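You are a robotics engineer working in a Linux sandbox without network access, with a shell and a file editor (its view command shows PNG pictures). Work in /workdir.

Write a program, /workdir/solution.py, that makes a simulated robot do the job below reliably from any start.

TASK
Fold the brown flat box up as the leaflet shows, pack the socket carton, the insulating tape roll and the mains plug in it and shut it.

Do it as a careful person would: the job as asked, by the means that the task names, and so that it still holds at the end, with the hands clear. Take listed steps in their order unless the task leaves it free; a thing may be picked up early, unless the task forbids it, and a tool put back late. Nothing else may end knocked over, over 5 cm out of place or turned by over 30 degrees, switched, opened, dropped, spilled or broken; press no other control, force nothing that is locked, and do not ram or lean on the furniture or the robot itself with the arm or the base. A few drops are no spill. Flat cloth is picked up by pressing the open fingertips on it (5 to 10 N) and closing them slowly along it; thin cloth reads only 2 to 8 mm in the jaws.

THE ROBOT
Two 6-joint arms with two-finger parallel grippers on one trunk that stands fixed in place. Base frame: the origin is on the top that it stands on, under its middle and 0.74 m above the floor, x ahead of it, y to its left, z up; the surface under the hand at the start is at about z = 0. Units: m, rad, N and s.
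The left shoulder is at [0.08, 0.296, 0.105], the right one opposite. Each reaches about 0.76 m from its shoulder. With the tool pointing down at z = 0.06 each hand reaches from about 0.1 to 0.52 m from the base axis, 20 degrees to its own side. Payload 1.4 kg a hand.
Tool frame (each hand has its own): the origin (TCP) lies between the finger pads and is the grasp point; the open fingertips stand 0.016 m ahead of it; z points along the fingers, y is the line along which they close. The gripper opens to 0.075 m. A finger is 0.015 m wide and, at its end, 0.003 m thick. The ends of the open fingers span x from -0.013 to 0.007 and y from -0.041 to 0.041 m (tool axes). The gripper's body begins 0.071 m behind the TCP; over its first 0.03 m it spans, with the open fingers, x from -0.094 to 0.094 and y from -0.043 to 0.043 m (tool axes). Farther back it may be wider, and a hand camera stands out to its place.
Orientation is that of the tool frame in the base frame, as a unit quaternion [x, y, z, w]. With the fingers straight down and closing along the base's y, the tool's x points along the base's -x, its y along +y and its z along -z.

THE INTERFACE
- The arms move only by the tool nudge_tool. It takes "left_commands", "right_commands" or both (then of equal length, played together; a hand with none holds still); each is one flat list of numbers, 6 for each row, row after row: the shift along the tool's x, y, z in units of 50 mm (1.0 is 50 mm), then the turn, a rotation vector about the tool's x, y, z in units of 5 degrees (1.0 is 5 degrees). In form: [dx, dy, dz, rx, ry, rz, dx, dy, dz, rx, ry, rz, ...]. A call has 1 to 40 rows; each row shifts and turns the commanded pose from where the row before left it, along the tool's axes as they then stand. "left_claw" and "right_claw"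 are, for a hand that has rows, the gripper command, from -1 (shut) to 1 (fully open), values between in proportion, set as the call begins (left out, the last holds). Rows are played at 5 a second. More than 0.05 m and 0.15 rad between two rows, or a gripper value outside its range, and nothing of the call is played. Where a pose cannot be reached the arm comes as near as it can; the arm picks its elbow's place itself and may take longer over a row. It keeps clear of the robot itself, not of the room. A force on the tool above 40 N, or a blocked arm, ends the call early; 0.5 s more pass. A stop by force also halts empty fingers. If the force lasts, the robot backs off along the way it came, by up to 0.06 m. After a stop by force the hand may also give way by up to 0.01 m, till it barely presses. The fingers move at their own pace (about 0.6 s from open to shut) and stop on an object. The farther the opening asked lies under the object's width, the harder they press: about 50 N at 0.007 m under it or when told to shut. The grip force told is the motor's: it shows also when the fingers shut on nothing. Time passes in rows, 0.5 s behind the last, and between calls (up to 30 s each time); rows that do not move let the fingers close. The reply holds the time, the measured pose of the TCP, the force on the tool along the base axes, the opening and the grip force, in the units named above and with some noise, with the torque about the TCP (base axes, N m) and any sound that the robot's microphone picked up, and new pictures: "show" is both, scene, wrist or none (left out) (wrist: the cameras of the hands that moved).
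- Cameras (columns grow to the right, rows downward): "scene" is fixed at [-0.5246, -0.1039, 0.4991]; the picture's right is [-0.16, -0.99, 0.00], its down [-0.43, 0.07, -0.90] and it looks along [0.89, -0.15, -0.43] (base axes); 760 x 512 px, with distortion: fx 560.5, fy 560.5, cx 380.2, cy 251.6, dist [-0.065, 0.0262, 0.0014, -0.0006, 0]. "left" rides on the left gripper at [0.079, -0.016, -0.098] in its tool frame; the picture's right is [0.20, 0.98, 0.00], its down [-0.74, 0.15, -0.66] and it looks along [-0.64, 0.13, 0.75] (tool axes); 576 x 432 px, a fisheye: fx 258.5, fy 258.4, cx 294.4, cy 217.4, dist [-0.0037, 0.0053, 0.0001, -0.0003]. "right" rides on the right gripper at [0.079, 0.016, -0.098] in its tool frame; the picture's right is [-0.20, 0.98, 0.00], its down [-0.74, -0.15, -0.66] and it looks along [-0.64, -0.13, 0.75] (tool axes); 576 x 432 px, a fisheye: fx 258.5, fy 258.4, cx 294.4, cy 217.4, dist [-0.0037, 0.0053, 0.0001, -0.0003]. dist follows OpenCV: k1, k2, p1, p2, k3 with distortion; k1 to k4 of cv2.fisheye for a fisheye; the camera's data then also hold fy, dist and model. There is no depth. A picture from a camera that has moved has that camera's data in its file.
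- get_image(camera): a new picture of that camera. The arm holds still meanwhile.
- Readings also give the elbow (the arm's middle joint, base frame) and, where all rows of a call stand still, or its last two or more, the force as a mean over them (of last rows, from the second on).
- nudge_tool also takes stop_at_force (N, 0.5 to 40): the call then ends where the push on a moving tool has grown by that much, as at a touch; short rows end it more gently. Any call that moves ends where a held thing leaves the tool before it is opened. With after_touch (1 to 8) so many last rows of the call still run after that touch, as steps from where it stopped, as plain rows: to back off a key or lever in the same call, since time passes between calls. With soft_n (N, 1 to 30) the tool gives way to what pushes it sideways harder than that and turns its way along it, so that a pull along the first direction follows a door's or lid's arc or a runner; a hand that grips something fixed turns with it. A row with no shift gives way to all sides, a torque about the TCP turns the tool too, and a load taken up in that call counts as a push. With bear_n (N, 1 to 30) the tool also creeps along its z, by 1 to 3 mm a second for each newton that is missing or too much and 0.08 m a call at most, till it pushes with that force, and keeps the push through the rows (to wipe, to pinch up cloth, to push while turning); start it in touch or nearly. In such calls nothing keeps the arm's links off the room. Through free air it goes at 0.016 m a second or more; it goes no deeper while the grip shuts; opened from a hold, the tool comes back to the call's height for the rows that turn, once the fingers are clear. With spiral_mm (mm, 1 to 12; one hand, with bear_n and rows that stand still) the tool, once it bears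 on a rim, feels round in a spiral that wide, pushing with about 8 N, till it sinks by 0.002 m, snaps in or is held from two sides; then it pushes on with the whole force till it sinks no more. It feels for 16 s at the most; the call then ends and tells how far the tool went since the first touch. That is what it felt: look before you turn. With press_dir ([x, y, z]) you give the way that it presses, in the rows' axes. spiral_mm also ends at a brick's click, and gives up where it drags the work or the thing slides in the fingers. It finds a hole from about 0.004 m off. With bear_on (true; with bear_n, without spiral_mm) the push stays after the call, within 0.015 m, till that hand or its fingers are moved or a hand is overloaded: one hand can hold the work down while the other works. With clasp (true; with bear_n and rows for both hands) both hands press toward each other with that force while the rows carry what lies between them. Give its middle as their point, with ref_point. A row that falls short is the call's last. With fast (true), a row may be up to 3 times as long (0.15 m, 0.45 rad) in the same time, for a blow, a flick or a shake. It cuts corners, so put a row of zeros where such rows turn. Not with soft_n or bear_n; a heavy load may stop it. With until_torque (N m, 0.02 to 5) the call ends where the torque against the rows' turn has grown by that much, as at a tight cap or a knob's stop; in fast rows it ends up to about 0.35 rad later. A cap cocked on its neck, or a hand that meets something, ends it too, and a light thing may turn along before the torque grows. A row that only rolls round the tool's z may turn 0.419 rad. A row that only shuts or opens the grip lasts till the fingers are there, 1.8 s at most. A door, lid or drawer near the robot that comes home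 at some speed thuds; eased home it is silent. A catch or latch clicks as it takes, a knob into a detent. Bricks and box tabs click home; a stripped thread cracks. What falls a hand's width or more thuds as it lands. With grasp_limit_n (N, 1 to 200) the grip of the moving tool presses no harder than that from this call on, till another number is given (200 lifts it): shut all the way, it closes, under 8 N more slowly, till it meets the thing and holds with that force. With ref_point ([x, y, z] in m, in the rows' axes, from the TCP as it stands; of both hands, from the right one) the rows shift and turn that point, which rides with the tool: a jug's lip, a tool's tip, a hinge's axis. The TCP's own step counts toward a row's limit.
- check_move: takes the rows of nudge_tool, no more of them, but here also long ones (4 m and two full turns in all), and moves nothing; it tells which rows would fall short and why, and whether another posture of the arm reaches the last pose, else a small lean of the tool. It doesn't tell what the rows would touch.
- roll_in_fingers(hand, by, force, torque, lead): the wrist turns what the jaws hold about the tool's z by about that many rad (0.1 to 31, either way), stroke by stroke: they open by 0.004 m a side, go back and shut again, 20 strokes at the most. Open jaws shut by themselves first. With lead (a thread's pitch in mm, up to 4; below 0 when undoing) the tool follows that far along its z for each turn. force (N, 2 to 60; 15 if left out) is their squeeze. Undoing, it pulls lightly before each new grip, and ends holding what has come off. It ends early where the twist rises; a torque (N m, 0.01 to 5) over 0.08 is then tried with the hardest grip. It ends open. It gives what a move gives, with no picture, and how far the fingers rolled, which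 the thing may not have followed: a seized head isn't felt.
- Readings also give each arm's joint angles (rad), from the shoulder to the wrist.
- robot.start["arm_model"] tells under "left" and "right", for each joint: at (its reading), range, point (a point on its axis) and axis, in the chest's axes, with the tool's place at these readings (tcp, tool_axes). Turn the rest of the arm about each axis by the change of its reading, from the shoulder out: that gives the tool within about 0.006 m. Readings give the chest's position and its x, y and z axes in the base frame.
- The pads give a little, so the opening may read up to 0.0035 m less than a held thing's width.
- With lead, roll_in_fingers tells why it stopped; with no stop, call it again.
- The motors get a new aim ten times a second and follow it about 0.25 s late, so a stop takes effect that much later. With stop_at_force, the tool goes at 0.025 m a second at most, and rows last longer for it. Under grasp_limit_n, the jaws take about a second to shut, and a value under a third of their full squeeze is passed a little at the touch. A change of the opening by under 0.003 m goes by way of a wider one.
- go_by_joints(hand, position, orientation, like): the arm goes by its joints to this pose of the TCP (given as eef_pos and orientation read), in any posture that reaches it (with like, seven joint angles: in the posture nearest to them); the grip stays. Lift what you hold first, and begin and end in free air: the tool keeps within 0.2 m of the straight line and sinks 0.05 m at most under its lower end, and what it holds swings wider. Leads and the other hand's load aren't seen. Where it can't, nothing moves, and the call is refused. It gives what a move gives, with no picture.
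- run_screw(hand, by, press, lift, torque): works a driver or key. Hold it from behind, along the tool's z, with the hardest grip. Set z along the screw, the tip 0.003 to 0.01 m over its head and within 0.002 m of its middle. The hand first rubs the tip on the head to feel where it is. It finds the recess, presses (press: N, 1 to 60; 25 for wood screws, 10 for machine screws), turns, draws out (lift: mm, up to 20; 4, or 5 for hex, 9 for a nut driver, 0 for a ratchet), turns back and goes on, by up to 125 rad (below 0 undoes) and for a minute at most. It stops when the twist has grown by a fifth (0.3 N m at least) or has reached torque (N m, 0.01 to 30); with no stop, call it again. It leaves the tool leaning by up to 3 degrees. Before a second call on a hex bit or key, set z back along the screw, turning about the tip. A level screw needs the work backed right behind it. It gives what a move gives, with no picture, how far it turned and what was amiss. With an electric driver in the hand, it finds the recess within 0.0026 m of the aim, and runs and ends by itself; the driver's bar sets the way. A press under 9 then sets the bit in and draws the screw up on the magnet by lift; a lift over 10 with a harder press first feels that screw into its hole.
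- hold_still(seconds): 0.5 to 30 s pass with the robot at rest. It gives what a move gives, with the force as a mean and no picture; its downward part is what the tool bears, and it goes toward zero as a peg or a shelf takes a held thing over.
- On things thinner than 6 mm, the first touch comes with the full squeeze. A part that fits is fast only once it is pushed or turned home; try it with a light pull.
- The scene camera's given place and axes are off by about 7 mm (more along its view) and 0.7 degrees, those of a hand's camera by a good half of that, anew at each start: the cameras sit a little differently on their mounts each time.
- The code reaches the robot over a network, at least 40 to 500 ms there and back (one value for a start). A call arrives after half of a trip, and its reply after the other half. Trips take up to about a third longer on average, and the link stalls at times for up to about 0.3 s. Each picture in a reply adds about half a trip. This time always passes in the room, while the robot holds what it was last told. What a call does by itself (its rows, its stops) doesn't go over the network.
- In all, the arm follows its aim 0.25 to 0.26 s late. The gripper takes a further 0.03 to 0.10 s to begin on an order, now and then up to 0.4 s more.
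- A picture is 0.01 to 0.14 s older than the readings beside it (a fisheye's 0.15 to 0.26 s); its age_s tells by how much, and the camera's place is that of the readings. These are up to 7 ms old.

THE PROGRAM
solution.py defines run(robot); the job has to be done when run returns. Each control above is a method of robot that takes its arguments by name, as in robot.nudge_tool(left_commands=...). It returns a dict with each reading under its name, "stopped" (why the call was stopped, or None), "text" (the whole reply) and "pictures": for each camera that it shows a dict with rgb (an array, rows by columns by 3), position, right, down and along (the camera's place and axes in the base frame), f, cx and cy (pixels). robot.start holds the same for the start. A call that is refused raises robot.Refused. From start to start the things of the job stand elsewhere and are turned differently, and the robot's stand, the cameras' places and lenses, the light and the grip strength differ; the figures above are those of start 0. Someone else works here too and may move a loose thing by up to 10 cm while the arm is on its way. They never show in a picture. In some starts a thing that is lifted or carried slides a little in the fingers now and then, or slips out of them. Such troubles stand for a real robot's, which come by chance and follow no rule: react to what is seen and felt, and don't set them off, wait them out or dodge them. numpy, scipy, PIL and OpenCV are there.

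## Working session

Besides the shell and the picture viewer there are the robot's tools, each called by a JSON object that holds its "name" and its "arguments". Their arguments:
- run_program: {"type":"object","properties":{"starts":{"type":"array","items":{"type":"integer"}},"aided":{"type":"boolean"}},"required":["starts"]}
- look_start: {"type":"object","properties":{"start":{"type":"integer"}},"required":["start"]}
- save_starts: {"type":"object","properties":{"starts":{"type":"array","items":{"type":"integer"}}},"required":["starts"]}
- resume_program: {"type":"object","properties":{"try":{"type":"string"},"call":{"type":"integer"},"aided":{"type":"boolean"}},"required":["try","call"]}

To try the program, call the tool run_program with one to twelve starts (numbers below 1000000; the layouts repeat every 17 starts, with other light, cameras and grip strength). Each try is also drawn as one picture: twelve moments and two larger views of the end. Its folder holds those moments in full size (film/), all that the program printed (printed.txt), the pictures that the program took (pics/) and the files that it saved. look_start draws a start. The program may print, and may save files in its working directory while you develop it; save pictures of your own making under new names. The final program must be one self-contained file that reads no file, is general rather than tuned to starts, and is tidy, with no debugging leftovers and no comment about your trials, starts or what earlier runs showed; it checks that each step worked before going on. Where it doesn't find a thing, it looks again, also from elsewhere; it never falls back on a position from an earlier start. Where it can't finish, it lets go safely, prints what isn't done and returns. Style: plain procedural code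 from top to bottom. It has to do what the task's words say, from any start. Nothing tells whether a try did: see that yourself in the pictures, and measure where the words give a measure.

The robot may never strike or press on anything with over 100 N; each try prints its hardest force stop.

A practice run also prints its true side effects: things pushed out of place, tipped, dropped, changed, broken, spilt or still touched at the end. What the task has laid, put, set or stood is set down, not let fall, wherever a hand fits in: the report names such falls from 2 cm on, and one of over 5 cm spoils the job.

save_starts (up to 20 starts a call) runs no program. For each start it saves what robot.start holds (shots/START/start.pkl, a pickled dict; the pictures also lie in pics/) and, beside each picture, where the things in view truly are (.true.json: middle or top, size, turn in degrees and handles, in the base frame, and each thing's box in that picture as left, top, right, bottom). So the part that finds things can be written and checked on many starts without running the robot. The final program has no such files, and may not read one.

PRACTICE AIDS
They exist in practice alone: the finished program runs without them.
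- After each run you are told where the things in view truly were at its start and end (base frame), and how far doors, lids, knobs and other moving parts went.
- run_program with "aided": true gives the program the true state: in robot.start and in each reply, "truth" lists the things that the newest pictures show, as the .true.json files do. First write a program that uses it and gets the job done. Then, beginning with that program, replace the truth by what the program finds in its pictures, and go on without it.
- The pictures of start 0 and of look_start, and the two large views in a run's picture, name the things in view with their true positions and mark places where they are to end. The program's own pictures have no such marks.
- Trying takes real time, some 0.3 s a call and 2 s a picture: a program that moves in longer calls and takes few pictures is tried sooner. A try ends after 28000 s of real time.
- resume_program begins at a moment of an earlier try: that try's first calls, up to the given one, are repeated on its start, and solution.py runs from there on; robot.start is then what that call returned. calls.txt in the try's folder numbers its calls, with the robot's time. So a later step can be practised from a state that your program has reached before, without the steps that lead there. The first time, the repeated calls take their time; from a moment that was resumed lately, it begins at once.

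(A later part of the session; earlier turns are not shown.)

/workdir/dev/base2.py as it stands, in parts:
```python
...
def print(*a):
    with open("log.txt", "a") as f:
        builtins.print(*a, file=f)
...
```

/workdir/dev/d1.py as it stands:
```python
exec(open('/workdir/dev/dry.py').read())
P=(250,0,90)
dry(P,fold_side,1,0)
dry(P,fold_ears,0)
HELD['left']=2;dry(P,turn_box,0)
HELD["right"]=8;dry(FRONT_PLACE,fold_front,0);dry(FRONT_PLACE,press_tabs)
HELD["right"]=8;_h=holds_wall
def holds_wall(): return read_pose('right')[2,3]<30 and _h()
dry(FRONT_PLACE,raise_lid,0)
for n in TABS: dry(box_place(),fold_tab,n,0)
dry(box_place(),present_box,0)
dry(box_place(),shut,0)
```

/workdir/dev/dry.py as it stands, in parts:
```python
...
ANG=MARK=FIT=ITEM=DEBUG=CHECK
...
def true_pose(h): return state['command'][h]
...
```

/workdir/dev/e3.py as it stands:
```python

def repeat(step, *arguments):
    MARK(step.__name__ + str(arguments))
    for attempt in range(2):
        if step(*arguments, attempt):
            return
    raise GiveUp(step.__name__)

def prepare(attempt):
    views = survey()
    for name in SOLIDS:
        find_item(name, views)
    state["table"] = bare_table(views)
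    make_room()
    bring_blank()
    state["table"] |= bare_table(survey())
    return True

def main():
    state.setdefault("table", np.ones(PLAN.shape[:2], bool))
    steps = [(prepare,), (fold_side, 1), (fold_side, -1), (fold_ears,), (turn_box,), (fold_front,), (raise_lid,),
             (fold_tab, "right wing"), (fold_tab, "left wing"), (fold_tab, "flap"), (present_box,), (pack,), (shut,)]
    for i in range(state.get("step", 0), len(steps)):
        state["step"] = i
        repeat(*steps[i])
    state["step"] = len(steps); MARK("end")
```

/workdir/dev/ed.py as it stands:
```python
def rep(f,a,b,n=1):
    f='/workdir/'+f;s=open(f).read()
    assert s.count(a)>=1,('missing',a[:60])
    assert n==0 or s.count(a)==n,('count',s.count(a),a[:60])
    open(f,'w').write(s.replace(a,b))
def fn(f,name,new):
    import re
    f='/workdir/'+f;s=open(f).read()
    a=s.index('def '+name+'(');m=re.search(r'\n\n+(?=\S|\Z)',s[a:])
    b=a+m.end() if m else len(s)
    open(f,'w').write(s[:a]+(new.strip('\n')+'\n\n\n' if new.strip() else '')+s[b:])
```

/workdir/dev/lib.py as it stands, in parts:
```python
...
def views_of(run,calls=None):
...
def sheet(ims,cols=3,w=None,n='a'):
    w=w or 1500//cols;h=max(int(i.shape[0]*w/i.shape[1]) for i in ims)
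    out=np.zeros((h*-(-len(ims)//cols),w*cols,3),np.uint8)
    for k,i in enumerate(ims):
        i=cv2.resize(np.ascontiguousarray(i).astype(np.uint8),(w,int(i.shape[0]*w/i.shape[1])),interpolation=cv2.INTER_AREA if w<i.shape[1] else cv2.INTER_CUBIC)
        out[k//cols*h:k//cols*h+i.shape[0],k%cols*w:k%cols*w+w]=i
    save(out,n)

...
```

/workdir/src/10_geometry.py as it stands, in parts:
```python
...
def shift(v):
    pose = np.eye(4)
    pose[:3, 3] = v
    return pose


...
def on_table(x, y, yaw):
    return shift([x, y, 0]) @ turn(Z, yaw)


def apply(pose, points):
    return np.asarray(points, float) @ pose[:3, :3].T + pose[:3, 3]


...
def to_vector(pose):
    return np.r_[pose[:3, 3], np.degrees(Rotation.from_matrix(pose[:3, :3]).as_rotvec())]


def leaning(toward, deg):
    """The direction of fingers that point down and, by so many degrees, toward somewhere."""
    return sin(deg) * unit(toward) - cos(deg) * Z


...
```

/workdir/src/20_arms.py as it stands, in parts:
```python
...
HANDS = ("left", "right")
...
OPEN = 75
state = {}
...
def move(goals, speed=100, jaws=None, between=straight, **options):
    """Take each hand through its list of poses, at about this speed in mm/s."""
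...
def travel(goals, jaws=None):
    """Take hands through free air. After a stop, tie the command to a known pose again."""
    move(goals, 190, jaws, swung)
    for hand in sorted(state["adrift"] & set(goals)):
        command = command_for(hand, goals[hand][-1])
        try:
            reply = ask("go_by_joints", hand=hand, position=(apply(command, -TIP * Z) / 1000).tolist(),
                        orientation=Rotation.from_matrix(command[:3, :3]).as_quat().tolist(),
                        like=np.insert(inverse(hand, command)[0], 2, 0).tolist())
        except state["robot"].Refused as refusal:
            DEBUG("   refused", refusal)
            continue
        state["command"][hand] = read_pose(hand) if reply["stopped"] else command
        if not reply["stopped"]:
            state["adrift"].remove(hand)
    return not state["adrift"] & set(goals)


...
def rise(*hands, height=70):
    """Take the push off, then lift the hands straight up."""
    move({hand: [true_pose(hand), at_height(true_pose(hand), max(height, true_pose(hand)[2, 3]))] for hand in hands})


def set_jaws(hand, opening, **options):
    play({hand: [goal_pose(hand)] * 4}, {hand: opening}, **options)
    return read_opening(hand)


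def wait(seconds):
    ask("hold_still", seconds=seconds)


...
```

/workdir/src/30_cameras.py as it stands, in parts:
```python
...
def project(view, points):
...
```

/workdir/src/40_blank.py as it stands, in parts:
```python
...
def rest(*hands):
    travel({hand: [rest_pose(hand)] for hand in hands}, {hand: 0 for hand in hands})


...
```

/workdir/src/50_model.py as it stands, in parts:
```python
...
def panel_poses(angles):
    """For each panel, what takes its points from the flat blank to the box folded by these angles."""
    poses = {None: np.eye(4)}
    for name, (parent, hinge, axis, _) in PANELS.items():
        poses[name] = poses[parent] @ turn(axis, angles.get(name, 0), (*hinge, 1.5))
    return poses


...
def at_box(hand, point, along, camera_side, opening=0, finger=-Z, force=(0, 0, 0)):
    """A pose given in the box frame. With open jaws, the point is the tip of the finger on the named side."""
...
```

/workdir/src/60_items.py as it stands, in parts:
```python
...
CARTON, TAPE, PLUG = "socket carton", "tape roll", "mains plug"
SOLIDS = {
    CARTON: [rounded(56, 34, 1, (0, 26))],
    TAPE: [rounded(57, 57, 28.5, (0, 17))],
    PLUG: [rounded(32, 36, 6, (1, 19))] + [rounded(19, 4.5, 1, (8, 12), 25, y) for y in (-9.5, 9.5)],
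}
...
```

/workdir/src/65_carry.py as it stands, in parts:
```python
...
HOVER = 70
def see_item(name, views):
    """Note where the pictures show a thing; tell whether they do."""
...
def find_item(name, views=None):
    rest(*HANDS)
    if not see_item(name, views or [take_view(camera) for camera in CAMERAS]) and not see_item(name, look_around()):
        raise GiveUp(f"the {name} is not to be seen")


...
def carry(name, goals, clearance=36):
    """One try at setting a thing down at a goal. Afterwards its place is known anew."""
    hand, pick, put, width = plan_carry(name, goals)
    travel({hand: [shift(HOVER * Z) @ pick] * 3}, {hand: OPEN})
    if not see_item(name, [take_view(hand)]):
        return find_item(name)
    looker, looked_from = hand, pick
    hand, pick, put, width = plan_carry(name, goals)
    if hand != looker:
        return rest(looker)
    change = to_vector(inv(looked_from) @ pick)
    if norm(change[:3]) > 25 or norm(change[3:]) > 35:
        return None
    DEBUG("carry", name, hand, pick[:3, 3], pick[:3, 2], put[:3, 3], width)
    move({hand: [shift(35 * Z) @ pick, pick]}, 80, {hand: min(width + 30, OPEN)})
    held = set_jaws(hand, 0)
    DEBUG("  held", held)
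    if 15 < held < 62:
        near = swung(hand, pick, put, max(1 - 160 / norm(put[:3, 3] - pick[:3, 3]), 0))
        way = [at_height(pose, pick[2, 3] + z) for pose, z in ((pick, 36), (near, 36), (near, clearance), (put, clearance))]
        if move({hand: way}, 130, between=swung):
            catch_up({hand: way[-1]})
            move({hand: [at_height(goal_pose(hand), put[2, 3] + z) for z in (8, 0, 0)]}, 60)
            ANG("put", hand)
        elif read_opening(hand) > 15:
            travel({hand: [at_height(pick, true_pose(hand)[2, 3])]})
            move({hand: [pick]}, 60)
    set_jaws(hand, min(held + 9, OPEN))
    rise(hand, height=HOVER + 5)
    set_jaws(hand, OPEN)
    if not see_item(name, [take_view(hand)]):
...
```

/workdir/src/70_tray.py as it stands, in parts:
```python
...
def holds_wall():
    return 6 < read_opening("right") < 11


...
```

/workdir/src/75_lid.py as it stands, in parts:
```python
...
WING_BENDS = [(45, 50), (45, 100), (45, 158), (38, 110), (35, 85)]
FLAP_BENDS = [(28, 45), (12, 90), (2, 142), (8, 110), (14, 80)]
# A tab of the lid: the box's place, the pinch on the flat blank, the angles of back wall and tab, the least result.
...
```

{"name": "resume_program", "arguments": {"try": "054_start0", "call": 200, "aided": true}}

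```text
start 0: the program ran to its end; ended at 560 s after 74 calls; force stops 0; side effects: none; picture: runs/058_start0/film.png
truly, at the start (base frame, m): brown flat box middle [0.294, -0.321, 0.002], turned -137.0 degrees; socket carton middle [0.055, -0.102, 0.013], turned 111.0 degrees; brown flat box inside top [0.295, -0.322, 0.003], turned -137.0 degrees; insulating tape roll middle [0.526, -0.588, 0.009], turned 90.0 degrees; mains plug middle [0.586, -0.346, 0.01], turned 153.0 degrees; brown flat box left back ear middle [0.435, -0.304, 0.002], turned to 0.0 degrees (shut 90.0, open 0.0); brown flat box left side middle [0.378, -0.243, 0.002], turned to 0.0 degrees (shut 90.0, open 0.0); brown flat box back wall middle [0.352, -0.382, 0.002], turned to -0.0 degrees (shut 90.0, open 0.0); brown flat box left lid wing middle [0.483, -0.372, 0.002], turned to 0.0 degrees (shut 90.0, open 0.0); brown flat box left front ear middle [0.319, -0.18, 0.002], turned to -0.0 degrees (shut 90.0, open 0.0); brown flat box lid middle [0.405, -0.44, 0.002], turned to -0.0 degrees (shut 90.0, open 0.0); brown flat box front wall middle [0.237, -0.259, 0.002], turned to -0.0 degrees (shut 90.0, open 0.0); brown flat box wall top middle [0.219, -0.24, 0.002], turned to -0.0 degrees (shut 90.0, open 0.0); brown flat box lid flap middle [0.456, -0.495, 0.002], turned to 0.0 degrees (shut 90.0, open 0.0); brown flat box right back ear middle [0.268, -0.46, 0.002], turned to 0.0 degrees (shut 90.0, open 0.0); brown flat box inner wall middle [0.202, -0.221, 0.002], turned to 0.0 degrees (shut 90.0, open 0.0)
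truly, at the end (base frame, m): brown flat box middle [0.288, -0.027, 0.002], turned 2.0 degrees; socket carton middle [0.217, 0.343, 0.013], turned 142.0 degrees; brown flat box inside top [0.288, -0.026, 0.003], turned 2.0 degrees; insulating tape roll middle [0.526, -0.588, 0.009], turned 90.0 degrees; mains plug middle [0.586, -0.346, 0.01], turned 153.0 degrees; brown flat box inner wall middle [0.292, -0.133, 0.051], turned to 4.1 degrees (shut 90.0, open 0.0); brown flat box left front ear middle [0.223, -0.091, 0.029], turned to 84.1 degrees (shut 90.0, open 0.0); brown flat box left back ear middle [0.215, 0.028, 0.028], turned to 89.8 degrees (shut 90.0, open 0.0); brown flat box wall top middle [0.292, -0.129, 0.026], turned to 49.9 degrees (shut 90.0, open 0.0); brown flat box left side middle [0.192, -0.031, 0.024], turned to 79.2 degrees (shut 90.0, open 0.0); brown flat box front wall middle [0.291, -0.109, 0.012], turned to 28.2 degrees (shut 90.0, open 0.0); brown flat box back wall middle [0.285, 0.057, 0.002], turned to 0.0 degrees (shut 90.0, open 0.0); brown flat box left lid wing middle [0.178, 0.134, 0.002], turned to 0.1 degrees (shut 90.0, open 0.0); brown flat box lid middle [0.281, 0.136, 0.002], turned to -0.0 degrees (shut 90.0, open 0.0); brown flat box right back ear middle [0.355, 0.033, 0.028], turned to 91.7 degrees (shut 90.0, open 0.0); brown flat box right front ear middle [0.357, -0.085, 0.028], turned to 85.3 degrees (shut 90.0, open 0.0)
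truly, parts that move: brown flat box left back ear turns from 90 (shut) to 0 (open) degrees: 0 at the start, 0 to 89.9 on the way, 89.8 at the end; brown flat box left side turns from 90 (shut) to 0 (open) degrees: 0 at the start, 0 to 79.3 on the way, 79.2 at the end; brown flat box back wall turns from 90 (shut) to 0 (open) degrees: -0 at the start, -0.2 to 0.2 on the way, 0 at the end; brown flat box left lid wing turns from 90 (shut) to 0 (open) degrees: 0 at the start, 0 to 0.1 on the way, 0.1 at the end; brown flat box left front ear turns from 90 (shut) to 0 (open) degrees: -0 at the start, -0 to 84.2 on the way, 84.1 at the end; brown flat box lid turns from 90 (shut) to 0 (open) degrees: -0 at the start, -0 to 0.1 on the way, -0 at the end; brown flat box front wall turns from 90 (shut) to 0 (open) degrees: -0 at the start, -0 to 62.3 on the way, 28.2 at the end; brown flat box wall top turns from 90 (shut) to 0 (open) degrees: -0 at the start, -0 to 87.8 on the way, 49.9 at the end
```

```bash
cd /workdir && ./lg | cut -c1-170 | tail -n +22 | head -150
```

```text
228 (85, 94, 42) r[-7 -84 20.2] F[4 -1 1] o34.9 | fw=27  
229 down r[-8 -85 6.7] F[0 -8 5] o35.5 | fw=20 wt=70  
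230 roll r[-7 -87 12.1] F[1 -6 3] o27.2 | fw=26  
231 roll r[-7 -89 14.9] F[2 -5 4] o18.6 | fw=30 wt=68  
232 roll r[-7 -85 25.7] F[-1 -6 11] o7.5 | fw=47 wt=58 iw=-0  
233 roll r[-7 -85 25.7] F[-2 -7 12] o7.2 |   
236 open r[-7 -84 16.0] F[-0 -5 5] o24.7 | fw=36 iw=4  
245 fit [279.3 -35.8   1. ] err [-2.9 -1.7 -0.3] fw=34(28) wt=29(50) iw=25(5)
MARK raised 246 t 519.6
MARK creased 247 t 522.5
249 (34, 48, 6) r[-4 -120 48.0] F[1 -1 -1] o43.4 | fw=34 wt=50 off [3. 2. 0.] 
250 (52, 56, 7) r[-4 -95 58.5] F[0 -2 -1] o43.4 | fw=48 wt=62 iw=7 off [3. 2. 0.] 
251 (68, 62, 8) r[-5 -81 57.8] F[-0 -2 0] o54.2 | fw=56 wt=72 iw=9 off [3. 2. 0.] 
252 (80, 70, 10) r[-6 -73 50.0] F[-1 -1 0] o66.1 | fw=26 wt=54 iw=6 off [3. 2. 0.] 
253 (84, 80, 10) r[-7 -71 42.0] F[-0 -3 0] o66.1 |  off [3. 2. 0.] 
254 (85, 80, 10) r[-7 -68 45.9] F[-1 -4 3] o50.7 | fw=37 wt=67 off [3. 2. 0.] 
255 (86, 84, 12) r[-7 -63 45.4] F[0 -7 6] o35.4 | fw=47 wt=86 off [3. 2. 0.] 
256 (86, 92, 25) r[-7 -85 21.6] F[-0 -4 1] o34.7 | fw=24 wt=59 off [3. 2. 0.] 
257 (85, 94, 42) r[-7 -85 18.6] F[-2 -2 0] o34.7 | fw=27 off [3. 2. 0.] 
258 down r[-8 -86 6.8] F[-0 -9 6] o35.3 | fw=22 wt=68 off [3. 2. 0.] 
259 roll r[-7 -87 12.2] F[3 -5 5] o27.1 | fw=28 wt=70 off [3. 2. 0.] 
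260 roll r[-7 -89 16.6] F[1 -5 6] o18.6 | fw=34 wt=64 off [3. 2. 0.] 
261 roll r[-7 -82 28.2] F[-1 -8 13] o6.8 | fw=55 wt=49 iw=-1 off [3. 2. 0.] 
262 roll r[-7 -82 28.2] F[-1 -8 12] o7.0 |  off [3. 2. 0.] 
265 open r[-6 -83 18.5] F[-2 -6 6] o24.4 | fw=41 wt=54 iw=4 off [3. 2. 0.] 
274 fit [279.9 -35.8   1.1] err [-2.3 -1.7 -0.2] fw=30(28) wt=32(50) iw=25(4)
Traceback (most recent call last):
  File "solution.py", line 1535, in run
    main()
    ~~~~^^
  File "solution.py", line 1564, in main
    repeat(*steps[i])
    ~~~~~~^^^^^^^^^^^
  File "solution.py", line 1546, in repeat
    raise GiveUp(step.__name__)
<run_path>.GiveUp: fold_front
```

```bash
cd /workdir/dev && python3 - <<'EOF'
from ed import *
f='src/70_tray.py'
fn(f,'at_wall','''
def at_wall(out, opening, down=0, angle=90, lean=0, inward=0):
    """The right hand astride the front wall, its outer fingertip at the wall's outside so far from the crease."""
    point = apply(panel_poses({"front wall": angle})["front wall"], [0, -60 - out, 0])
    return at_box("right", point, leaning(Y, lean), -X, max(opening, 10), -Y, (0, inward, -down))
''')
fn(f,'roll_front','''
def roll_front():
    """Carry the front wall up between the fingers, wedge the inner wall down over the ears and squeeze it home."""
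    move({"right": [at_wall(80, 38, 0, 10, 60)] * 3}, 80, {"right": 38})
    move({"right": [at_wall(50, 38, 0, 25, 62)] + [at_wall(41, 38, 1, angle, 98 - angle, 2) for angle in (38, 55)]}, 60)
    ANG("55", "right")
    move({"right": [at_wall(41, 38, 3, 70, 28, 3)]}, 60)
    ANG("70", "right")
    move({"right": [at_wall(39, 38, 5, 86, 14, 4)]}, 60)
    ANG("86", "right")
    move({"right": [at_wall(34, 35, 9, 82, 10, 0), at_wall(26, 35, 9, 83, 3, 0)]}, 40, {"right": 35})
    ANG("83", "right")
    if true_pose("right")[2, 3] > 42:
        return False
    for opening, force in ((35, 10), (34, 16), (30, 16), (22, 8), (34, 18)):
        if true_pose("right")[2, 3] > 12:
            move({"right": [at_wall(10, opening, force)] * 3}, 40, {"right": opening})
            ANG("down", "right")
    for opening in (26, 18, 0, 0):
        move({"right": [at_wall(7, opening)] * 4}, 40, {"right": opening})
        ANG("roll", "right")
    if not holds_wall() or true_pose("right")[2, 3] > 13:
        return False
    move({"right": [at_wall(6, 0, 12), at_wall(6, 0)]}, 40)
    set_jaws("right", 12)
    set_jaws("right", 24)
    ANG("open", "right")
    rise("right", height=62)
    return set_jaws("right", 0) < 1
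''')
EOF
python3 d1.py | grep -A3 fold_front | head -12; cd .. && ./mk dev/e3.py runs/054_start0/m200.pkl
```

```text
fold_front (0,) (280, -38, 0)
   t 62
press_tabs () (280, -38, 0)
   t 18
```

{"name": "resume_program", "arguments": {"try": "054_start0", "call": 200, "aided": true}}

```text
start 0: the program ran to its end; ended at 991 s after 253 calls; force stops 0; side effects: none; picture: runs/059_start0/film.png
truly, at the start (base frame, m): brown flat box middle [0.294, -0.321, 0.002], turned -137.0 degrees; socket carton middle [0.055, -0.102, 0.013], turned 111.0 degrees; brown flat box inside top [0.295, -0.322, 0.003], turned -137.0 degrees; insulating tape roll middle [0.526, -0.588, 0.009], turned 90.0 degrees; mains plug middle [0.586, -0.346, 0.01], turned 153.0 degrees; brown flat box left back ear middle [0.435, -0.304, 0.002], turned to 0.0 degrees (shut 90.0, open 0.0); brown flat box left side middle [0.378, -0.243, 0.002], turned to 0.0 degrees (shut 90.0, open 0.0); brown flat box back wall middle [0.352, -0.382, 0.002], turned to -0.0 degrees (shut 90.0, open 0.0); brown flat box left lid wing middle [0.483, -0.372, 0.002], turned to 0.0 degrees (shut 90.0, open 0.0); brown flat box left front ear middle [0.319, -0.18, 0.002], turned to -0.0 degrees (shut 90.0, open 0.0); brown flat box lid middle [0.405, -0.44, 0.002], turned to -0.0 degrees (shut 90.0, open 0.0); brown flat box front wall middle [0.237, -0.259, 0.002], turned to -0.0 degrees (shut 90.0, open 0.0); brown flat box wall top middle [0.219, -0.24, 0.002], turned to -0.0 degrees (shut 90.0, open 0.0); brown flat box lid flap middle [0.456, -0.495, 0.002], turned to 0.0 degrees (shut 90.0, open 0.0); brown flat box right back ear middle [0.268, -0.46, 0.002], turned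 to 0.0 degrees (shut 90.0, open 0.0); brown flat box inner wall middle [0.202, -0.221, 0.002], turned to 0.0 degrees (shut 90.0, open 0.0)
truly, at the end (base frame, m): brown flat box middle [0.302, -0.001, 0.002], turned 89.0 degrees; socket carton middle [0.307, -0.053, 0.016], turned -180.0 degrees; brown flat box inside top [0.301, -0.001, 0.003], turned 89.0 degrees; insulating tape roll middle [0.307, 0.043, 0.012], turned -153.0 degrees; mains plug middle [0.591, -0.35, 0.01], turned 154.0 degrees; brown flat box right back ear middle [0.245, 0.066, 0.024], turned to 91.1 degrees (shut 90.0, open 0.0); brown flat box left back ear middle [0.243, -0.067, 0.024], turned to 89.2 degrees (shut 90.0, open 0.0); brown flat box right lid wing middle [0.144, 0.089, 0.042], turned to 85.9 degrees (shut 90.0, open 0.0); brown flat box left lid wing middle [0.142, -0.087, 0.042], turned to 86.0 degrees (shut 90.0, open 0.0); brown flat box left side middle [0.301, -0.093, 0.024], turned to 89.0 degrees (shut 90.0, open 0.0); brown flat box right side middle [0.303, 0.091, 0.024], turned to 89.0 degrees (shut 90.0, open 0.0); brown flat box back wall middle [0.219, 0.0, 0.007], turned to 13.6 degrees (shut 90.0, open 0.0); brown flat box lid middle [0.142, 0.001, 0.025], turned to -0.5 degrees (shut 90.0, open 0.0); brown flat box left front ear middle [0.36, -0.065, 0.025], turned to 89.6 degrees (shut 90.0, open 0.0); brown flat box lid flap middle [0.088, 0.002, 0.056], turned to 79.6 degrees (shut 90.0, open 0.0); brown flat box wall top middle [0.361, -0.001, 0.047], turned to 84.7 degrees (shut 90.0, open 0.0)
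truly, parts that move: brown flat box left back ear turns from 90 (shut) to 0 (open) degrees: 0 at the start, 0 to 89.9 on the way, 89.2 at the end; brown flat box left side turns from 90 (shut) to 0 (open) degrees: 0 at the start, 0 to 91.8 on the way, 89 at the end; brown flat box back wall turns from 90 (shut) to 0 (open) degrees: -0 at the start, -0.2 to 86.2 on the way, 13.6 at the end; brown flat box left lid wing turns from 90 (shut) to 0 (open) degrees: 0 at the start, 0 to 154.9 on the way, 86 at the end; brown flat box left front ear turns from 90 (shut) to 0 (open) degrees: -0 at the start, -0 to 107.2 on the way, 89.6 at the end; brown flat box lid turns from 90 (shut) to 0 (open) degrees: -0 at the start, -1.5 to 10.7 on the way, -0.5 at the end; brown flat box front wall turns from 90 (shut) to 0 (open) degrees: -0 at the start, -0 to 91.8 on the way, 89.4 at the end; brown flat box wall top turns from 90 (shut) to 0 (open) degrees: -0 at the start, -0 to 98.4 on the way, 84.7 at the end
```

```bash
cd /workdir && ./lg | cut -c1-170 | tail -n +12 | head -130
```

```text
217 creased l[-11 -63 24.0] F[3 -4 -1] o0.0 r[-1 -128 49.1] F[-0 1 1] o0.0 | fw=28 wt=47 iw=5  
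MARK creased 218 t 477.2
220 55 r[-1 -71 47.9] F[0 -3 -1] o37.8 | fw=67 wt=67 iw=7  
221 70 r[-1 -59 49.0] F[-4 -5 -2] o37.8 | Lf=95 Rf=92 fw=81  
222 86 r[-2 -48 48.5] F[-3 -8 3] o37.7 | Ls=83 Rs=83 Lf=107 Rf=104 fw=92 wt=65 iw=11  
223 83 r[-2 -49 30.9] F[-2 -3 7] o34.9 | Ls=92 Rs=92 Lf=95 Rf=95 wt=98 iw=19  
224 down r[-6 -46 5.3] F[0 0 3] o34.9 | Lf=92 Rf=92 iw=45  
   ! 225 [('stopped', 'stopped in row 5 (right hand): the held thing left the tool; the commanded pose is now the measured one'), ('stopped in row 5 (right hand)', 'the h
225 roll r[-5 -50 4.6] F[-2 -2 0] o27.3 | Lf=90 Rf=90 fw=88 iw=59  
   ! 226 [('stopped', 'stopped in row 3 (right hand): the held thing left the tool; the commanded pose is now the measured one'), ('stopped in row 3 (right hand)', 'the h
226 roll r[-3 -52 6.7] F[5 3 1] o21.5 | Ls=89 Rs=88 wt=78 iw=86 off [ 4.  1. -0.] 
227 roll r[-1 -56 7.1] F[4 4 -0] o8.2 | wt=72 iw=109 off [ 5.  3. -0.] 
228 roll r[-1 -57 7.1] F[0 0 -1] o8.2 |  off [ 5.  3. -0.] 
231 open r[-1 -58 6.4] F[1 2 0] o24.7 | wt=75 iw=104 off [ 5.  2. -0.] 
   ! 238 [('heard', 'click, click')]
238 press r[-3 -50 44.0] F[2 -1 18] o0.0 | wt=85 iw=94 off [ 5.  2. -0.] 
247 fit [285.3 -35.6   1.2] err [-0.9 -1.5 -0.1] 
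MARK raise_lid() 247 t 518.1
250 grip r[-21 -58 16.0] F[1 0 0] o8.8 |   
   ~ 251 brown flat box [0.292, -0.028, 0.002] -> [0.316, -0.159, 0.002] 
251 slid r[-20 -58 16.3] F[2 0 1] o8.8 |   
255 under l[-10 245 4.1] F[7 3 -2] o0.0 r[-19 -61 16.7] F[0 1 2] o8.8 |  off [3. 0. 0.] tilt 8
257 top l[-13 45 177.4] F[-6 4 -3] o0.0 | fw=90 bw=86 lid=11 fl=3 off [3. 1. 0.] tilt 2
262 fit [ 305.9 -168.4   -3.3] err [-3.6 -1.  -0.6] bw=37(36) lid=1(1)
MARK fold_tab('right wing',) 262 t 547.1
   ~ 263 brown flat box [0.317, -0.16, 0.002] -> [0.311, -0.13, 0.002] 
263 slid r[-20 -58 16.2] F[-4 1 -1] o8.8 | bw=35 lid=1  
267 pinch l[114 157 77.8] F[0 1 1] o1.9 | bw=39 lid=-2  
268 top l[62 142 95.6] F[3 -1 3] o1.9 | bw=43 lid=3 Rw=156 fl=-13  
272 off l[91 172 138.4] F[-1 -0 -4] o24.1 | bw=36 lid=-0 Rw=86 fl=-1  
276 fit [ 301.5 -138.1   27.6] err [-1.5 -1.8 -0.7] bw=35(36) Rw=87(86) lid=0(-0)
MARK fold_tab('left wing',) 276 t 601.6
   ~ 277 brown flat box [0.31, -0.129, 0.002] -> [0.318, -0.16, 0.003] 1
278 slid r[-20 -58 16.7] F[2 -0 -0] o8.8 |   
282 pinch l[-114 163 72.7] F[-1 -0 -0] o2.0 |   
283 top l[-64 142 96.1] F[4 -4 1] o2.0 | bw=43 lid=2 Lw=155 fl=-9  
287 off l[-89 180 134.6] F[-4 1 -6] o24.2 | bw=33 Lw=86 fl=-1  
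291 fit [ 303.5 -169.6   -2.5] err [-3.1 -1.2 -0.8] bw=33(33) Lw=83(86) lid=1(0)
MARK fold_tab('flap',) 291 t 658.9
292 slid r[-20 -58 16.6] F[3 3 3] o8.8 |   tilt 1
296 pinch l[29 211 97.2] F[-2 2 0] o2.0 | lid=0 fl=1 off [2. 3. 1.] 
   ! 297 [('left hand out of reach, approached as far as the arm can', 'row 17 (row 17: the arm would meet the other arm; short by 0.006 m and 0.105 rad)')]
297 top l[29 208 29.1] F[-1 8 1] o2.0 | bw=5 fl=134 off [3. 2. 1.] 
301 off l[-9 209 88.1] F[0 0 -3] o24.2 | bw=13 fl=80 off [3. 2. 1.] 
306 fit [ 307.7 -168.7   -3.5] err [-2.8 -0.3 -0.8] bw=12(13) fl=80(80) lid=2(-0)
MARK present_box() 306 t 713.2
   ~ 307 brown flat box [0.318, -0.161, 0.002] -> [0.305, -0.002, 0.003] 1
307 slid r[-20 -58 17.9] F[-4 5 -2] o8.8 |  off [ 3. -2. -0.] tilt 1
315 fit [298.4  -7.6  89.1] err [-1.2  0.6 -0.1] 
MARK pack() 315 t 726.9
  item 317 mains plug [ 581.5 -364.   153. ] 0.90 err [ 5.3 -7.3  0.7]
carry mains plug right [ 582.8 -364.6    6.8] [ 0.4 -0.2 -0.9] [299.7 -13.7   9.8] 36
  held 35.1
   ~ 320 mains plug [0.585, -0.347, 0.01] -> [0.314, -0.011, 0.059] 1
   ! 320 [('right hand out of reach, approached as far as the arm can', 'row 24 (row 24: the arm would meet the other arm; short by 0.018 m and 0.017 rad)')]
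   ~ 321 mains plug [0.314, -0.011, 0.059] -> [0.586, -0.347, 0.06] 1
   ~ 323 mains plug [0.586, -0.348, 0.058] -> [0.588, -0.348, 0.01] 
  item 327 mains plug [ 585. -366.  151.] 0.86 err [ 6.8 -7.2 -1.3]
  item 330 mains plug [ 595. -371.  151.] 0.90 err [ 16.8 -12.2  -1.3]
carry mains plug right [ 596.2 -371.7    7.9] [ 0.5 -0.3 -0.8] [299.7 -13.7  10.9] 36
  held 35.0
   ~ 333 mains plug [0.588, -0.347, 0.01] -> [0.326, -0.016, 0.059] 1
   ! 333 [('right hand out of reach, approached as far as the arm can', 'row 24 (row 24: the arm would meet the other arm; short by 0.021 m and 0.017 rad)')]
   ~ 334 mains plug [0.326, -0.016, 0.059] -> [0.585, -0.349, 0.061] 
   ~ 336 mains plug [0.587, -0.348, 0.059] -> [0.586, -0.348, 0.01] 1
  item 340 mains plug [ 582. -365.  152.] 0.92 err [ 5.8 -6.3 -0.3]
  item 343 mains plug [ 585.  -368.5  151. ] 0.86 err [ 8.8 -9.8 -1.3]
carry mains plug right [ 586.2 -369.2    6.8] [ 0.4 -0.2 -0.9] [299.7 -13.7   9.8] 36
  held 35.0
   ~ 346 mains plug [0.588, -0.348, 0.012] -> [0.312, -0.011, 0.066] 1
   ! 346 [('right hand out of reach, approached as far as the arm can', 'row 24 (row 24: the arm would meet the other arm; short by 0.017 m and 0.017 rad)')]
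   ~ 347 mains plug [0.312, -0.011, 0.066] -> [0.59, -0.35, 0.069] 2
   ~ 349 mains plug [0.589, -0.35, 0.066] -> [0.589, -0.35, 0.01] 
  item 353 mains plug [ 587.5 -369.   150. ] 0.85 err [ 8.4 -8.2 -1.3]
  item 356 mains plug [ 600. -374.  153.] 0.84 err [ 20.9 -13.2   1.7]
carry mains plug right [ 601.3 -374.6    7.9] [ 0.5 -0.3 -0.8] [299.7 -13.7  10.9] 36
  held 34.8
   ~ 359 mains plug [0.59, -0.35, 0.01] -> [0.322, -0.017, 0.057] 1
   ! 359 [('right hand out of reach, approached as far as the arm can', 'row 24 (row 24: the arm would meet the other arm; short by 0.021 m and 0.017 rad)')]
   ~ 360 mains plug [0.322, -0.017, 0.057] -> [0.589, -0.349, 0.062] 1
   ~ 362 mains plug [0.59, -0.35, 0.056] -> [0.59, -0.349, 0.01] 
  item 366 mains plug [ 584.  -370.5  152. ] 0.85 err [ 5.9 -6.7 -0.3]
  item 369 socket carton [216.  338.5 141. ] 0.56 err [ 0.2  1.7 -0.3]
carry socket carton left [217.2 337.5   5.5] [ 0.2 -0.1 -1. ] [299.2 -60.7   8.5] 34
  held 33.2
   ~ 372 socket carton [0.216, 0.342, 0.013] -> [0.306, -0.054, 0.066] 1
   ~ 373 socket carton [0.306, -0.054, 0.066] -> [0.306, -0.053, 0.018] 1
373 put l[-53 -0 10.9] F[0 -0 1] o33.2 |   
  item 377 socket carton [301.5 -60.5  -1. ] 0.66 err [  0.6  -0.2 179.7]
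  item 380 tape roll [ 513.  -602.5   11. ] 0.57 err [ -0.2  -4.5 -78.3]
carry tape roll right [ 513.3 -602.7    7.9] [ 0.5 -0.3 -0.8] [299.1  42.8  10.9] 57
  held 55.9
   ~ 383 insulating tape roll [0.527, -0.59, 0.009] -> [0.308, 0.042, 0.056] 1
   ~ 384 insulating tape roll [0.308, 0.042, 0.056] -> [0.307, 0.043, 0.012] 
384 put r[49 -1 12.8] F[-0 -1 0] o55.9 |   
  item 388 tape roll [301.5  42.   12. ] 0.57 err [ -0.6   6.3 165.7]
393 fit [296.7  -7.3  88.7] err [0.1 1.  0.4] 
  item 395 mains plug [ 581. -367.  -30.] 0.94 err [  2.9  -3.2 177.7]
  item 395 socket carton [301. -65.   0.] 0.82 err [   0.1   -4.7 -179.3]
  item 395 tape roll [302.5  33.   48. ] 0.62 err [   0.4   -2.7 -158.3]
  item 397 mains plug [ 586.  -371.5  152. ] 0.84 err [ 7.9 -7.7 -0.3]
carry mains plug right [ 587.2 -372.2    6.8] [ 0.4 -0.2 -0.9] [297.9 -13.3   9.8] 36
  held 35.0
   ~ 400 mains plug [0.588, -0.354, 0.01] -> [0.313, -0.012, 0.066] 
   ! 400 [('right hand out of reach, approached as far as the arm can', 'row 24 (row 24: the arm would meet the other arm; short by 0.02 m and 0.017 rad)')]
   ~ 401 mains plug [0.313, -0.012, 0.066] -> [0.591, -0.354, 0.068] 3
   ~ 403 mains plug [0.59, -0.353, 0.063] -> [0.591, -0.354, 0.01] 2
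  item 407 mains plug [ 588.5 -371.   152. ] 0.89 err [ 7.4 -7.2 -0.3]
  item 410 mains plug [ 599. -377.  152.] 0.85 err [ 17.9 -13.2  -0.3]
carry mains plug right [ 600.2 -377.7    7.9] [ 0.5 -0.3 -0.8] [297.9 -13.3  10.9] 36
  held 34.8
   ~ 413 mains plug [0.591, -0.353, 0.01] -> [0.328, -0.017, 0.06] 1
   ! 413 [('right hand out of reach, approached as far as the arm can', 'row 23 (row 23: the arm would meet the other arm; short by 0.008 m and 0.017 rad)')]
   ~ 414 mains plug [0.328, -0.017, 0.06] -> [0.591, -0.353, 0.064] 1
   ~ 416 mains plug [0.591, -0.354, 0.06] -> [0.592, -0.354, 0.012] 
  item 420 mains plug [ 587. -372.  150.] 0.92 err [ 5.9 -8.2 -1.3]
  item 423 mains plug [ 605. -379.  153.] 0.91 err [ 23.9 -15.2   1.7]
carry mains plug right [ 606.3 -379.6    7.9] [ 0.5 -0.3 -0.8] [297.9 -13.3  10.9] 36
  held 34.9
   ~ 426 mains plug [0.592, -0.353, 0.01] -> [0.321, -0.016, 0.061] 1
   ! 426 [('right hand out of reach, approached as far as the arm can', 'row 24 (row 24: the arm would meet the other arm; short by 0.008 m and 0.0 rad)')]
   ~ 427 mains plug [0.321, -0.016, 0.061] -> [0.591, -0.353, 0.066] 1
   ~ 429 mains plug [0.591, -0.353, 0.062] -> [0.591, -0.353, 0.013] 
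  item 433 mains plug [ 586.5 -370.5  153. ] 0.92 err [ 5.4 -6.7 -0.3]
  item 436 mains plug [ 601.5 -376.   155. ] 0.88 err [ 20.4 -12.2   1.7]
carry mains plug right [ 602.8 -376.6    7.9] [ 0.5 -0.2 -0.8] [297.9 -13.3  10.9] 36
  held 35.0
   ~ 439 mains plug [0.591, -0.351, 0.01] -> [0.324, -0.016, 0.062] 1
   ! 439 [('right hand out of reach, approached as far as the arm can', 'row 24 (row 24: the arm would meet the other arm; short by 0.005 m and 0.0 rad)')]
   ~ 440 mains plug [0.324, -0.016, 0.062] -> [0.588, -0.352, 0.064] 1
```

```bash
cd /workdir && cat > dev/t12.py <<'EOF'
exec(open('/workdir/dev/lib.py').read())
run=sys.argv[1];name={'p':PLUG,'c':CARTON,'t':TAPE}[sys.argv[2]];ims=[]
ITEM=lambda n,s:print(state['items'][n],s);state['items']={}
for v in views_of(run,list(map(int,sys.argv[3:]))):
    im=v['raw'].copy()
    if see_item(name,[v]):
        for part in SOLIDS[name]: cv2.polylines(im,[cv2.convexHull(np.round(project(v,apply(on_table(*state['items'][name]),part))).astype(np.int32))],True,(255,0,255),1)
    ims.append(im);print(v['pose'][:3,3])
sheet(ims,len(ims),520)
EOF
python3 dev/t12.py 059 p 317 356 388
```

```text
[ 581.5 -364.   153. ] 0.8971705
[ 480.02 -307.67  147.99]
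[ 600. -374.  153.] 0.83783776
[ 494.54 -302.1   144.17]
  unseen mains plug 0.1
[284.23 -82.39 123.44]
```

View /workdir/v/a.png

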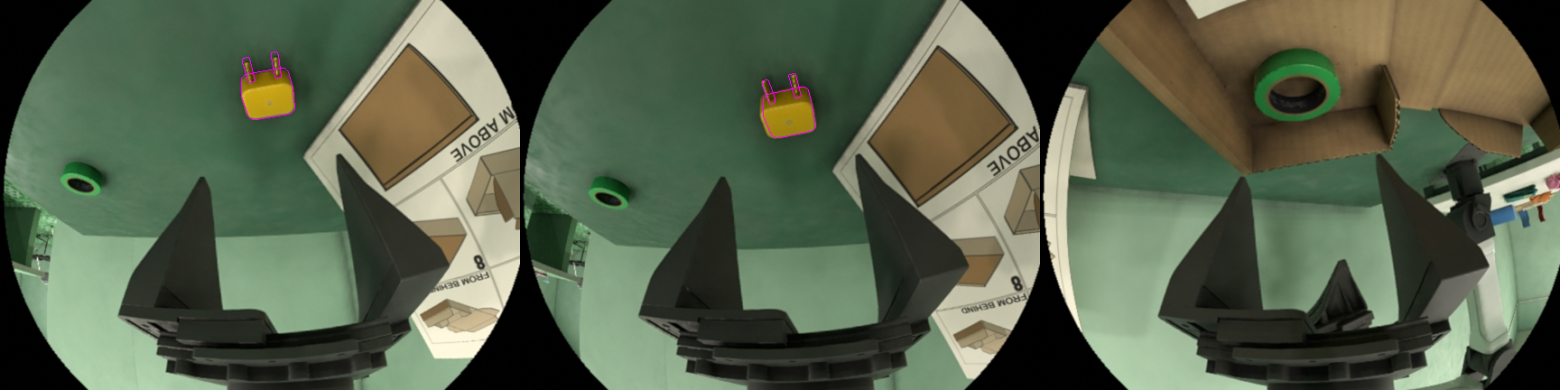

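```bash
cd /workdir/dev && python3 - <<'EOF'
from ed import *
rep('src/20_arms.py','''            state["adrift"].remove(hand)
''','''            state["adrift"].remove(hand)
        wait(0.6)
''')
rep('src/65_carry.py','''    travel({hand: [shift(HOVER * Z) @ pick] * 3}, {hand: OPEN})
''','''    rest(*HANDS)
    travel({hand: [shift(HOVER * Z) @ pick] * 4}, {hand: OPEN})
''')
rep('src/65_carry.py','''    if hand != looker:
        return rest(looker)
    change = to_vector(inv(looked_from) @ pick)
    if norm(change[:3]) > 25''','''    change = to_vector(inv(looked_from) @ pick)
    if hand != looker or norm(change[:3]) > 25''')
rep('src/65_carry.py','for z in (8, 0, 0)','for z in (8, -2, -2)')
rep('src/75_lid.py','[(28, 45), (12, 90), (2, 142), (8, 110), (14, 80)]','[(28, 45), (14, 90), (6, 121), (10, 100), (14, 72)]')
EOF
cd .. && ./mk dev/e3.py runs/059_start0/m291.pkl
```

```text
(no output)
```

{"name": "resume_program", "arguments": {"try": "059_start0", "call": 291, "aided": true}}

```text
start 0: the program ran to its end; ended at 1006 s after 149 calls; force stops 0; side effects: none; picture: runs/060_start0/film.png
truly, at the start (base frame, m): brown flat box middle [0.294, -0.321, 0.002], turned -137.0 degrees; socket carton middle [0.055, -0.102, 0.013], turned 111.0 degrees; brown flat box inside top [0.295, -0.322, 0.003], turned -137.0 degrees; insulating tape roll middle [0.526, -0.588, 0.009], turned 90.0 degrees; mains plug middle [0.586, -0.346, 0.01], turned 153.0 degrees; brown flat box left back ear middle [0.435, -0.304, 0.002], turned to 0.0 degrees (shut 90.0, open 0.0); brown flat box left side middle [0.378, -0.243, 0.002], turned to 0.0 degrees (shut 90.0, open 0.0); brown flat box back wall middle [0.352, -0.382, 0.002], turned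 to -0.0 degrees (shut 90.0, open 0.0); brown flat box left lid wing middle [0.483, -0.372, 0.002], turned to 0.0 degrees (shut 90.0, open 0.0); brown flat box left front ear middle [0.319, -0.18, 0.002], turned to -0.0 degrees (shut 90.0, open 0.0); brown flat box lid middle [0.405, -0.44, 0.002], turned to -0.0 degrees (shut 90.0, open 0.0); brown flat box front wall middle [0.237, -0.259, 0.002], turned to -0.0 degrees (shut 90.0, open 0.0); brown flat box wall top middle [0.219, -0.24, 0.002], turned to -0.0 degrees (shut 90.0, open 0.0); brown flat box lid flap middle [0.456, -0.495, 0.002], turned to 0.0 degrees (shut 90.0, open 0.0); brown flat box right back ear middle [0.268, -0.46, 0.002], turned to 0.0 degrees (shut 90.0, open 0.0); brown flat box inner wall middle [0.202, -0.221, 0.002], turned to 0.0 degrees (shut 90.0, open 0.0)
truly, at the end (base frame, m): brown flat box middle [0.315, -0.105, 0.002], turned 19.0 degrees; socket carton middle [0.267, -0.123, 0.016], turned 110.0 degrees; brown flat box inside top [0.315, -0.103, 0.003], turned 19.0 degrees; insulating tape roll middle [0.358, -0.093, 0.012], turned 137.0 degrees; mains plug middle [0.31, -0.095, 0.013], turned 104.0 degrees; brown flat box lid flap middle [0.299, -0.058, 0.16], turned to 27.7 degrees (shut 90.0, open 0.0); brown flat box lid middle [0.29, -0.034, 0.092], turned to 52.3 degrees (shut 90.0, open 0.0); brown flat box left lid wing middle [0.213, -0.079, 0.09], turned to 87.4 degrees (shut 90.0, open 0.0); brown flat box wall top middle [0.334, -0.16, 0.047], turned to 83.9 degrees (shut 90.0, open 0.0); brown flat box left side middle [0.228, -0.136, 0.024], turned to 88.9 degrees (shut 90.0, open 0.0); brown flat box right lid wing middle [0.378, -0.021, 0.09], turned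 to 87.4 degrees (shut 90.0, open 0.0); brown flat box back wall middle [0.29, -0.034, 0.019], turned to 51.9 degrees (shut 90.0, open 0.0); brown flat box left back ear middle [0.233, -0.071, 0.024], turned to 88.1 degrees (shut 90.0, open 0.0); brown flat box inner wall middle [0.333, -0.157, 0.025], turned to 95.1 degrees (shut 90.0, open 0.0); brown flat box front wall middle [0.336, -0.163, 0.024], turned to 89.4 degrees (shut 90.0, open 0.0); brown flat box right back ear middle [0.358, -0.027, 0.024], turned to 88.3 degrees (shut 90.0, open 0.0)
truly, parts that move: brown flat box left back ear turns from 90 (shut) to 0 (open) degrees: 0 at the start, 0 to 92 on the way, 88.1 at the end; brown flat box left side turns from 90 (shut) to 0 (open) degrees: 0 at the start, 0 to 91.8 on the way, 88.9 at the end; brown flat box back wall turns from 90 (shut) to 0 (open) degrees: -0 at the start, -0.2 to 90.6 on the way, 51.9 at the end; brown flat box left lid wing turns from 90 (shut) to 0 (open) degrees: 0 at the start, 0 to 154.9 on the way, 87.4 at the end; brown flat box left front ear turns from 90 (shut) to 0 (open) degrees: -0 at the start, -0 to 107.2 on the way, 89.6 at the end; brown flat box lid turns from 90 (shut) to 0 (open) degrees: -0 at the start, -1.5 to 88.7 on the way, 52.3 at the end; brown flat box front wall turns from 90 (shut) to 0 (open) degrees: -0 at the start, -0 to 91.8 on the way, 89.4 at the end; brown flat box wall top turns from 90 (shut) to 0 (open) degrees: -0 at the start, -0 to 98.4 on the way, 83.9 at the end
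```

```bash
cd /workdir && ./lg | cut -c1-170 | grep -v "~" | head -90
```

```text
== 060_start0
MARK fold_tab('flap',) 291 t 659.2
292 slid r[-20 -58 16.3] F[-2 -1 -0] o8.6 | Ls=89 Rs=89 Lf=90 Rf=90 Lb=89 Rb=91? fw=90 wt=86 iw=95 bw=33 Lw=86 Rw=86?  
296 pinch l[28 212 97.0] F[-0 2 0] o2.0 |  off [2. 3. 0.] 
297 top l[30 208 37.8] F[-2 6 -0] o2.0 | fl=119 off [3. 1. 0.] 
301 off l[-11 219 92.5] F[2 -5 0] o23.9 | fl=71 off [3. 1. 0.] 
305 fit [ 308.  -169.4   -3.4] err [-2.6 -0.  -0.7] bw=14(15) fl=70(71) lid=1(-0)
MARK present_box() 305 t 710.8
306 slid r[-20 -58 17.5] F[-6 7 -0] o8.6 | bw=15 off [ 3. -2. -0.] tilt 1
314 fit [300.7  -8.4  89.3] err [0.1 0.9 0. ] 
MARK pack() 314 t 724.7
  item 317 mains plug [ 581.5 -366.   151. ] 0.92 err [ 5.3 -9.3 -1.3]
carry mains plug right [ 582.7 -366.7    6.8] [ 0.4 -0.2 -0.9] [302.  -14.4   9.8] 36
  held 35.0
321 put r[-5 -0 9.9] F[-0 -0 0] o35.0 |   
  item 325 mains plug [300. -14. 179.] 0.89 err [ 8.5  0.2 -0.3]
  item 329 socket carton [216.5 338.  141. ] 0.56 err [ 0.7  1.2 -0.3]
carry socket carton left [217.7 337.    5.5] [ 0.2 -0.1 -1. ] [301.6 -61.4   8.5] 34
  held 33.0
333 put l[-52 0 9.9] F[1 -0 1] o33.0 |   
  item 337 socket carton [302.  -60.5  -2. ] 0.65 err [  0.1  -0.2 178.7]
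  item 341 tape roll [ 513. -603.    9.] 0.56 err [ -0.2  -5.  -80.3]
carry tape roll right [ 513.3 -603.2    7.9] [ 0.5 -0.3 -0.8] [301.3  42.   10.9] 57
  held 55.9
345 put r[52 1 13.5] F[-1 0 2] o55.9 | bw=17 off [-11.   3.   1.] 
  item 349 tape roll [301.  43.  21.] 0.52 err [ -0.1   4.3 172.7]
354 fit [299.6  -5.1  89.5] err [ 1.1  0.2 -0.8] 
  item 356 mains plug [296.  -4. 174.] 0.86 err [ 8.4  2.1 -1.3]
  item 356 socket carton [301.  -61.5  -2. ] 0.75 err [  1.1  -5.2 177.7]
  item 356 tape roll [301.5  36.5  25. ] 0.56 err [  0.4  -2.2 176.7]
MARK shut() 356 t 798.2
360 grip r[-20 -57 17.1] F[-0 -1 2] o8.8 |   
361 slid r[-20 -58 17.7] F[4 1 3] o8.8 |  off [2. 3. 1.] tilt 1
368 under l[23 208 6.4] F[-5 2 2] o0.1 r[-40 -58 45.0] F[1 1 16] o0.2 |   
369 (30, 0) l[22 187 72.4] F[3 0 -4] o0.1 r[-40 -57 45.0] F[1 -0 16] o0.2 | bw=31  
370 (60, 3) l[22 127 115.5] F[-1 3 -2] o0.1 r[-40 -56 45.1] F[1 -2 16] o0.2 | bw=58 lid=4  
371 (70, 3) l[23 125 86.9] F[0 1 3] o75.0 r[-41 -56 45.0] F[1 -2 15] o0.2 | bw=68 lid=6  
372 (88, 10) l[22 78 81.5] F[-1 3 2] o75.0 r[-41 -55 45.3] F[0 -4 16] o0.2 | bw=90  
373 (90, 25) l[23 60 77.5] F[-1 6 2] o75.0 r[-40 -55 45.4] F[2 -3 16] o0.2 | lid=22  
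374 (90, 40) l[23 46 69.6] F[0 2 3] o74.8 r[-41 -56 45.1] F[0 -1 15] o0.2 | lid=36  
375 (90, 56) l[23 38 59.1] F[-2 6 3] o74.9 r[-40 -56 44.8] F[5 -2 16] o0.2 | lid=50  
381 fit [ 310.8 -108.5   21.9] err [ 1.5 -0.1 -0.4] lid=67(66) fl=70(71)
MARK swung 381 t 842.6
382 (67, 72) l[23 35 44.4] F[-2 1 1] o74.8 r[14 -61 76.6] F[5 -8 -1] o0.2 | lid=69  
383 (67, 88) l[23 35 43.6] F[2 -2 3] o74.7 r[13 -55 70.2] F[-5 1 -2] o0.2 | lid=72 fl=75  
384 (68, 104) l[21 37 44.2] F[-1 5 3] o74.6 r[13 -49 69.0] F[2 -10 2] o0.2 | bw=86 lid=76 fl=80  
385 (72, 106) l[21 37 46.3] F[-3 9 2] o74.6 r[13 -48 68.4] F[-1 -7 4] o0.2 |   
386 (78, 104) l[21 39 48.6] F[-0 8 7] o74.6 r[14 -48 67.7] F[-0 -11 7] o0.2 |   
387 off l[23 34 39.7] F[-1 2 5] o75.1 | bw=90 lid=81 fl=58  
388 down l[23 36 38.3] F[-1 5 12] o74.8 | lid=86 fl=28  
398 fit [ 308.8 -108.5   21.9] err [-1.5 -0.1  0.6] lid=38(52) bw=62(52) fl=54(33)
402 grip r[-21 -56 15.0] F[0 -1 0] o8.6 | Rb=88 bw=51 lid=51 fl=33  
403 slid r[-20 -58 15.6] F[2 1 -0] o8.6 |   
410 under l[22 209 5.8] F[-5 3 0] o0.0 r[-40 -57 45.3] F[2 1 16] o0.0 | wt=84  
411 (30, 0) l[23 186 72.1] F[-0 1 -2] o0.0 r[-40 -57 45.4] F[1 -0 17] o0.0 |   
412 (60, 3) l[22 125 117.3] F[-3 3 -2] o0.0 r[-40 -56 45.7] F[0 -3 17] o0.0 |   
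413 (70, 3) l[25 123 87.9] F[1 0 1] o75.0 r[-40 -56 45.7] F[1 -2 16] o0.0 |   
414 (88, 10) l[25 77 80.2] F[-3 7 1] o75.0 r[-40 -54 45.9] F[0 -4 16] o0.0 | bw=58 lid=54  
415 (90, 25) l[26 61 73.8] F[-3 5 0] o75.0 r[-40 -54 45.9] F[1 -2 16] o0.0 | bw=63 lid=62  
416 (90, 40) l[26 46 74.4] F[1 2 4] o74.8 r[-40 -55 45.6] F[-1 -1 16] o0.0 | Rb=92 bw=80 lid=54  
417 (90, 56) l[25 36 73.4] F[-1 10 10] o74.7 r[-40 -56 45.6] F[1 1 16] o0.0 | bw=91  
423 fit [ 314.4 -115.3   18.8] err [ 5.2  1.1 -0.5] lid=69(75) fl=43(33)
MARK swung 423 t 944.6
424 (69, 72) l[21 41 33.2] F[-1 2 1] o74.8 r[13 -62 70.8] F[1 -3 -0] o0.0 | Rb=89? lid=81 off [-5. -1.  0.] 
425 (69, 88) l[21 40 34.1] F[-1 1 0] o74.8 r[12 -52 66.1] F[3 -4 2] o0.0 |  off [-5. -1.  0.] 
426 (70, 104) l[21 38 36.0] F[-4 7 -2] o74.8 r[11 -41 67.7] F[2 -4 1] o0.0 | bw=86 lid=84 off [-7.  3.  1.] 
427 (72, 106) l[21 38 35.7] F[4 -3 -0] o74.8 r[12 -41 65.1] F[3 -8 0] o0.0 |  off [-7.  4.  0.] 
428 (78, 104) l[22 38 34.6] F[-2 8 -0] o74.8 r[12 -41 57.8] F[-1 -2 3] o0.0 | lid=89 fl=29 off [-7.  5.  0.] 
429 off l[23 36 34.3] F[-2 4 4] o74.8 | bw=90 lid=86 fl=22 off [-7.  5.  0.] 
430 down l[23 38 37.0] F[-2 7 11] o74.7 | fl=10 off [-7.  5.  0.] 
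440 fit [ 307.1 -113.2   18.6] err [-1.1 -0.8  0.3] lid=37(52) bw=60(52) fl=49(28)
Traceback (most recent call last):
  File "solution.py", line 1538, in run
    main()
  File "solution.py", line 1567, in main
    repeat(*steps[i])
  File "solution.py", line 1549, in repeat
    raise GiveUp(step.__name__)
<run_path>.GiveUp: shut
```

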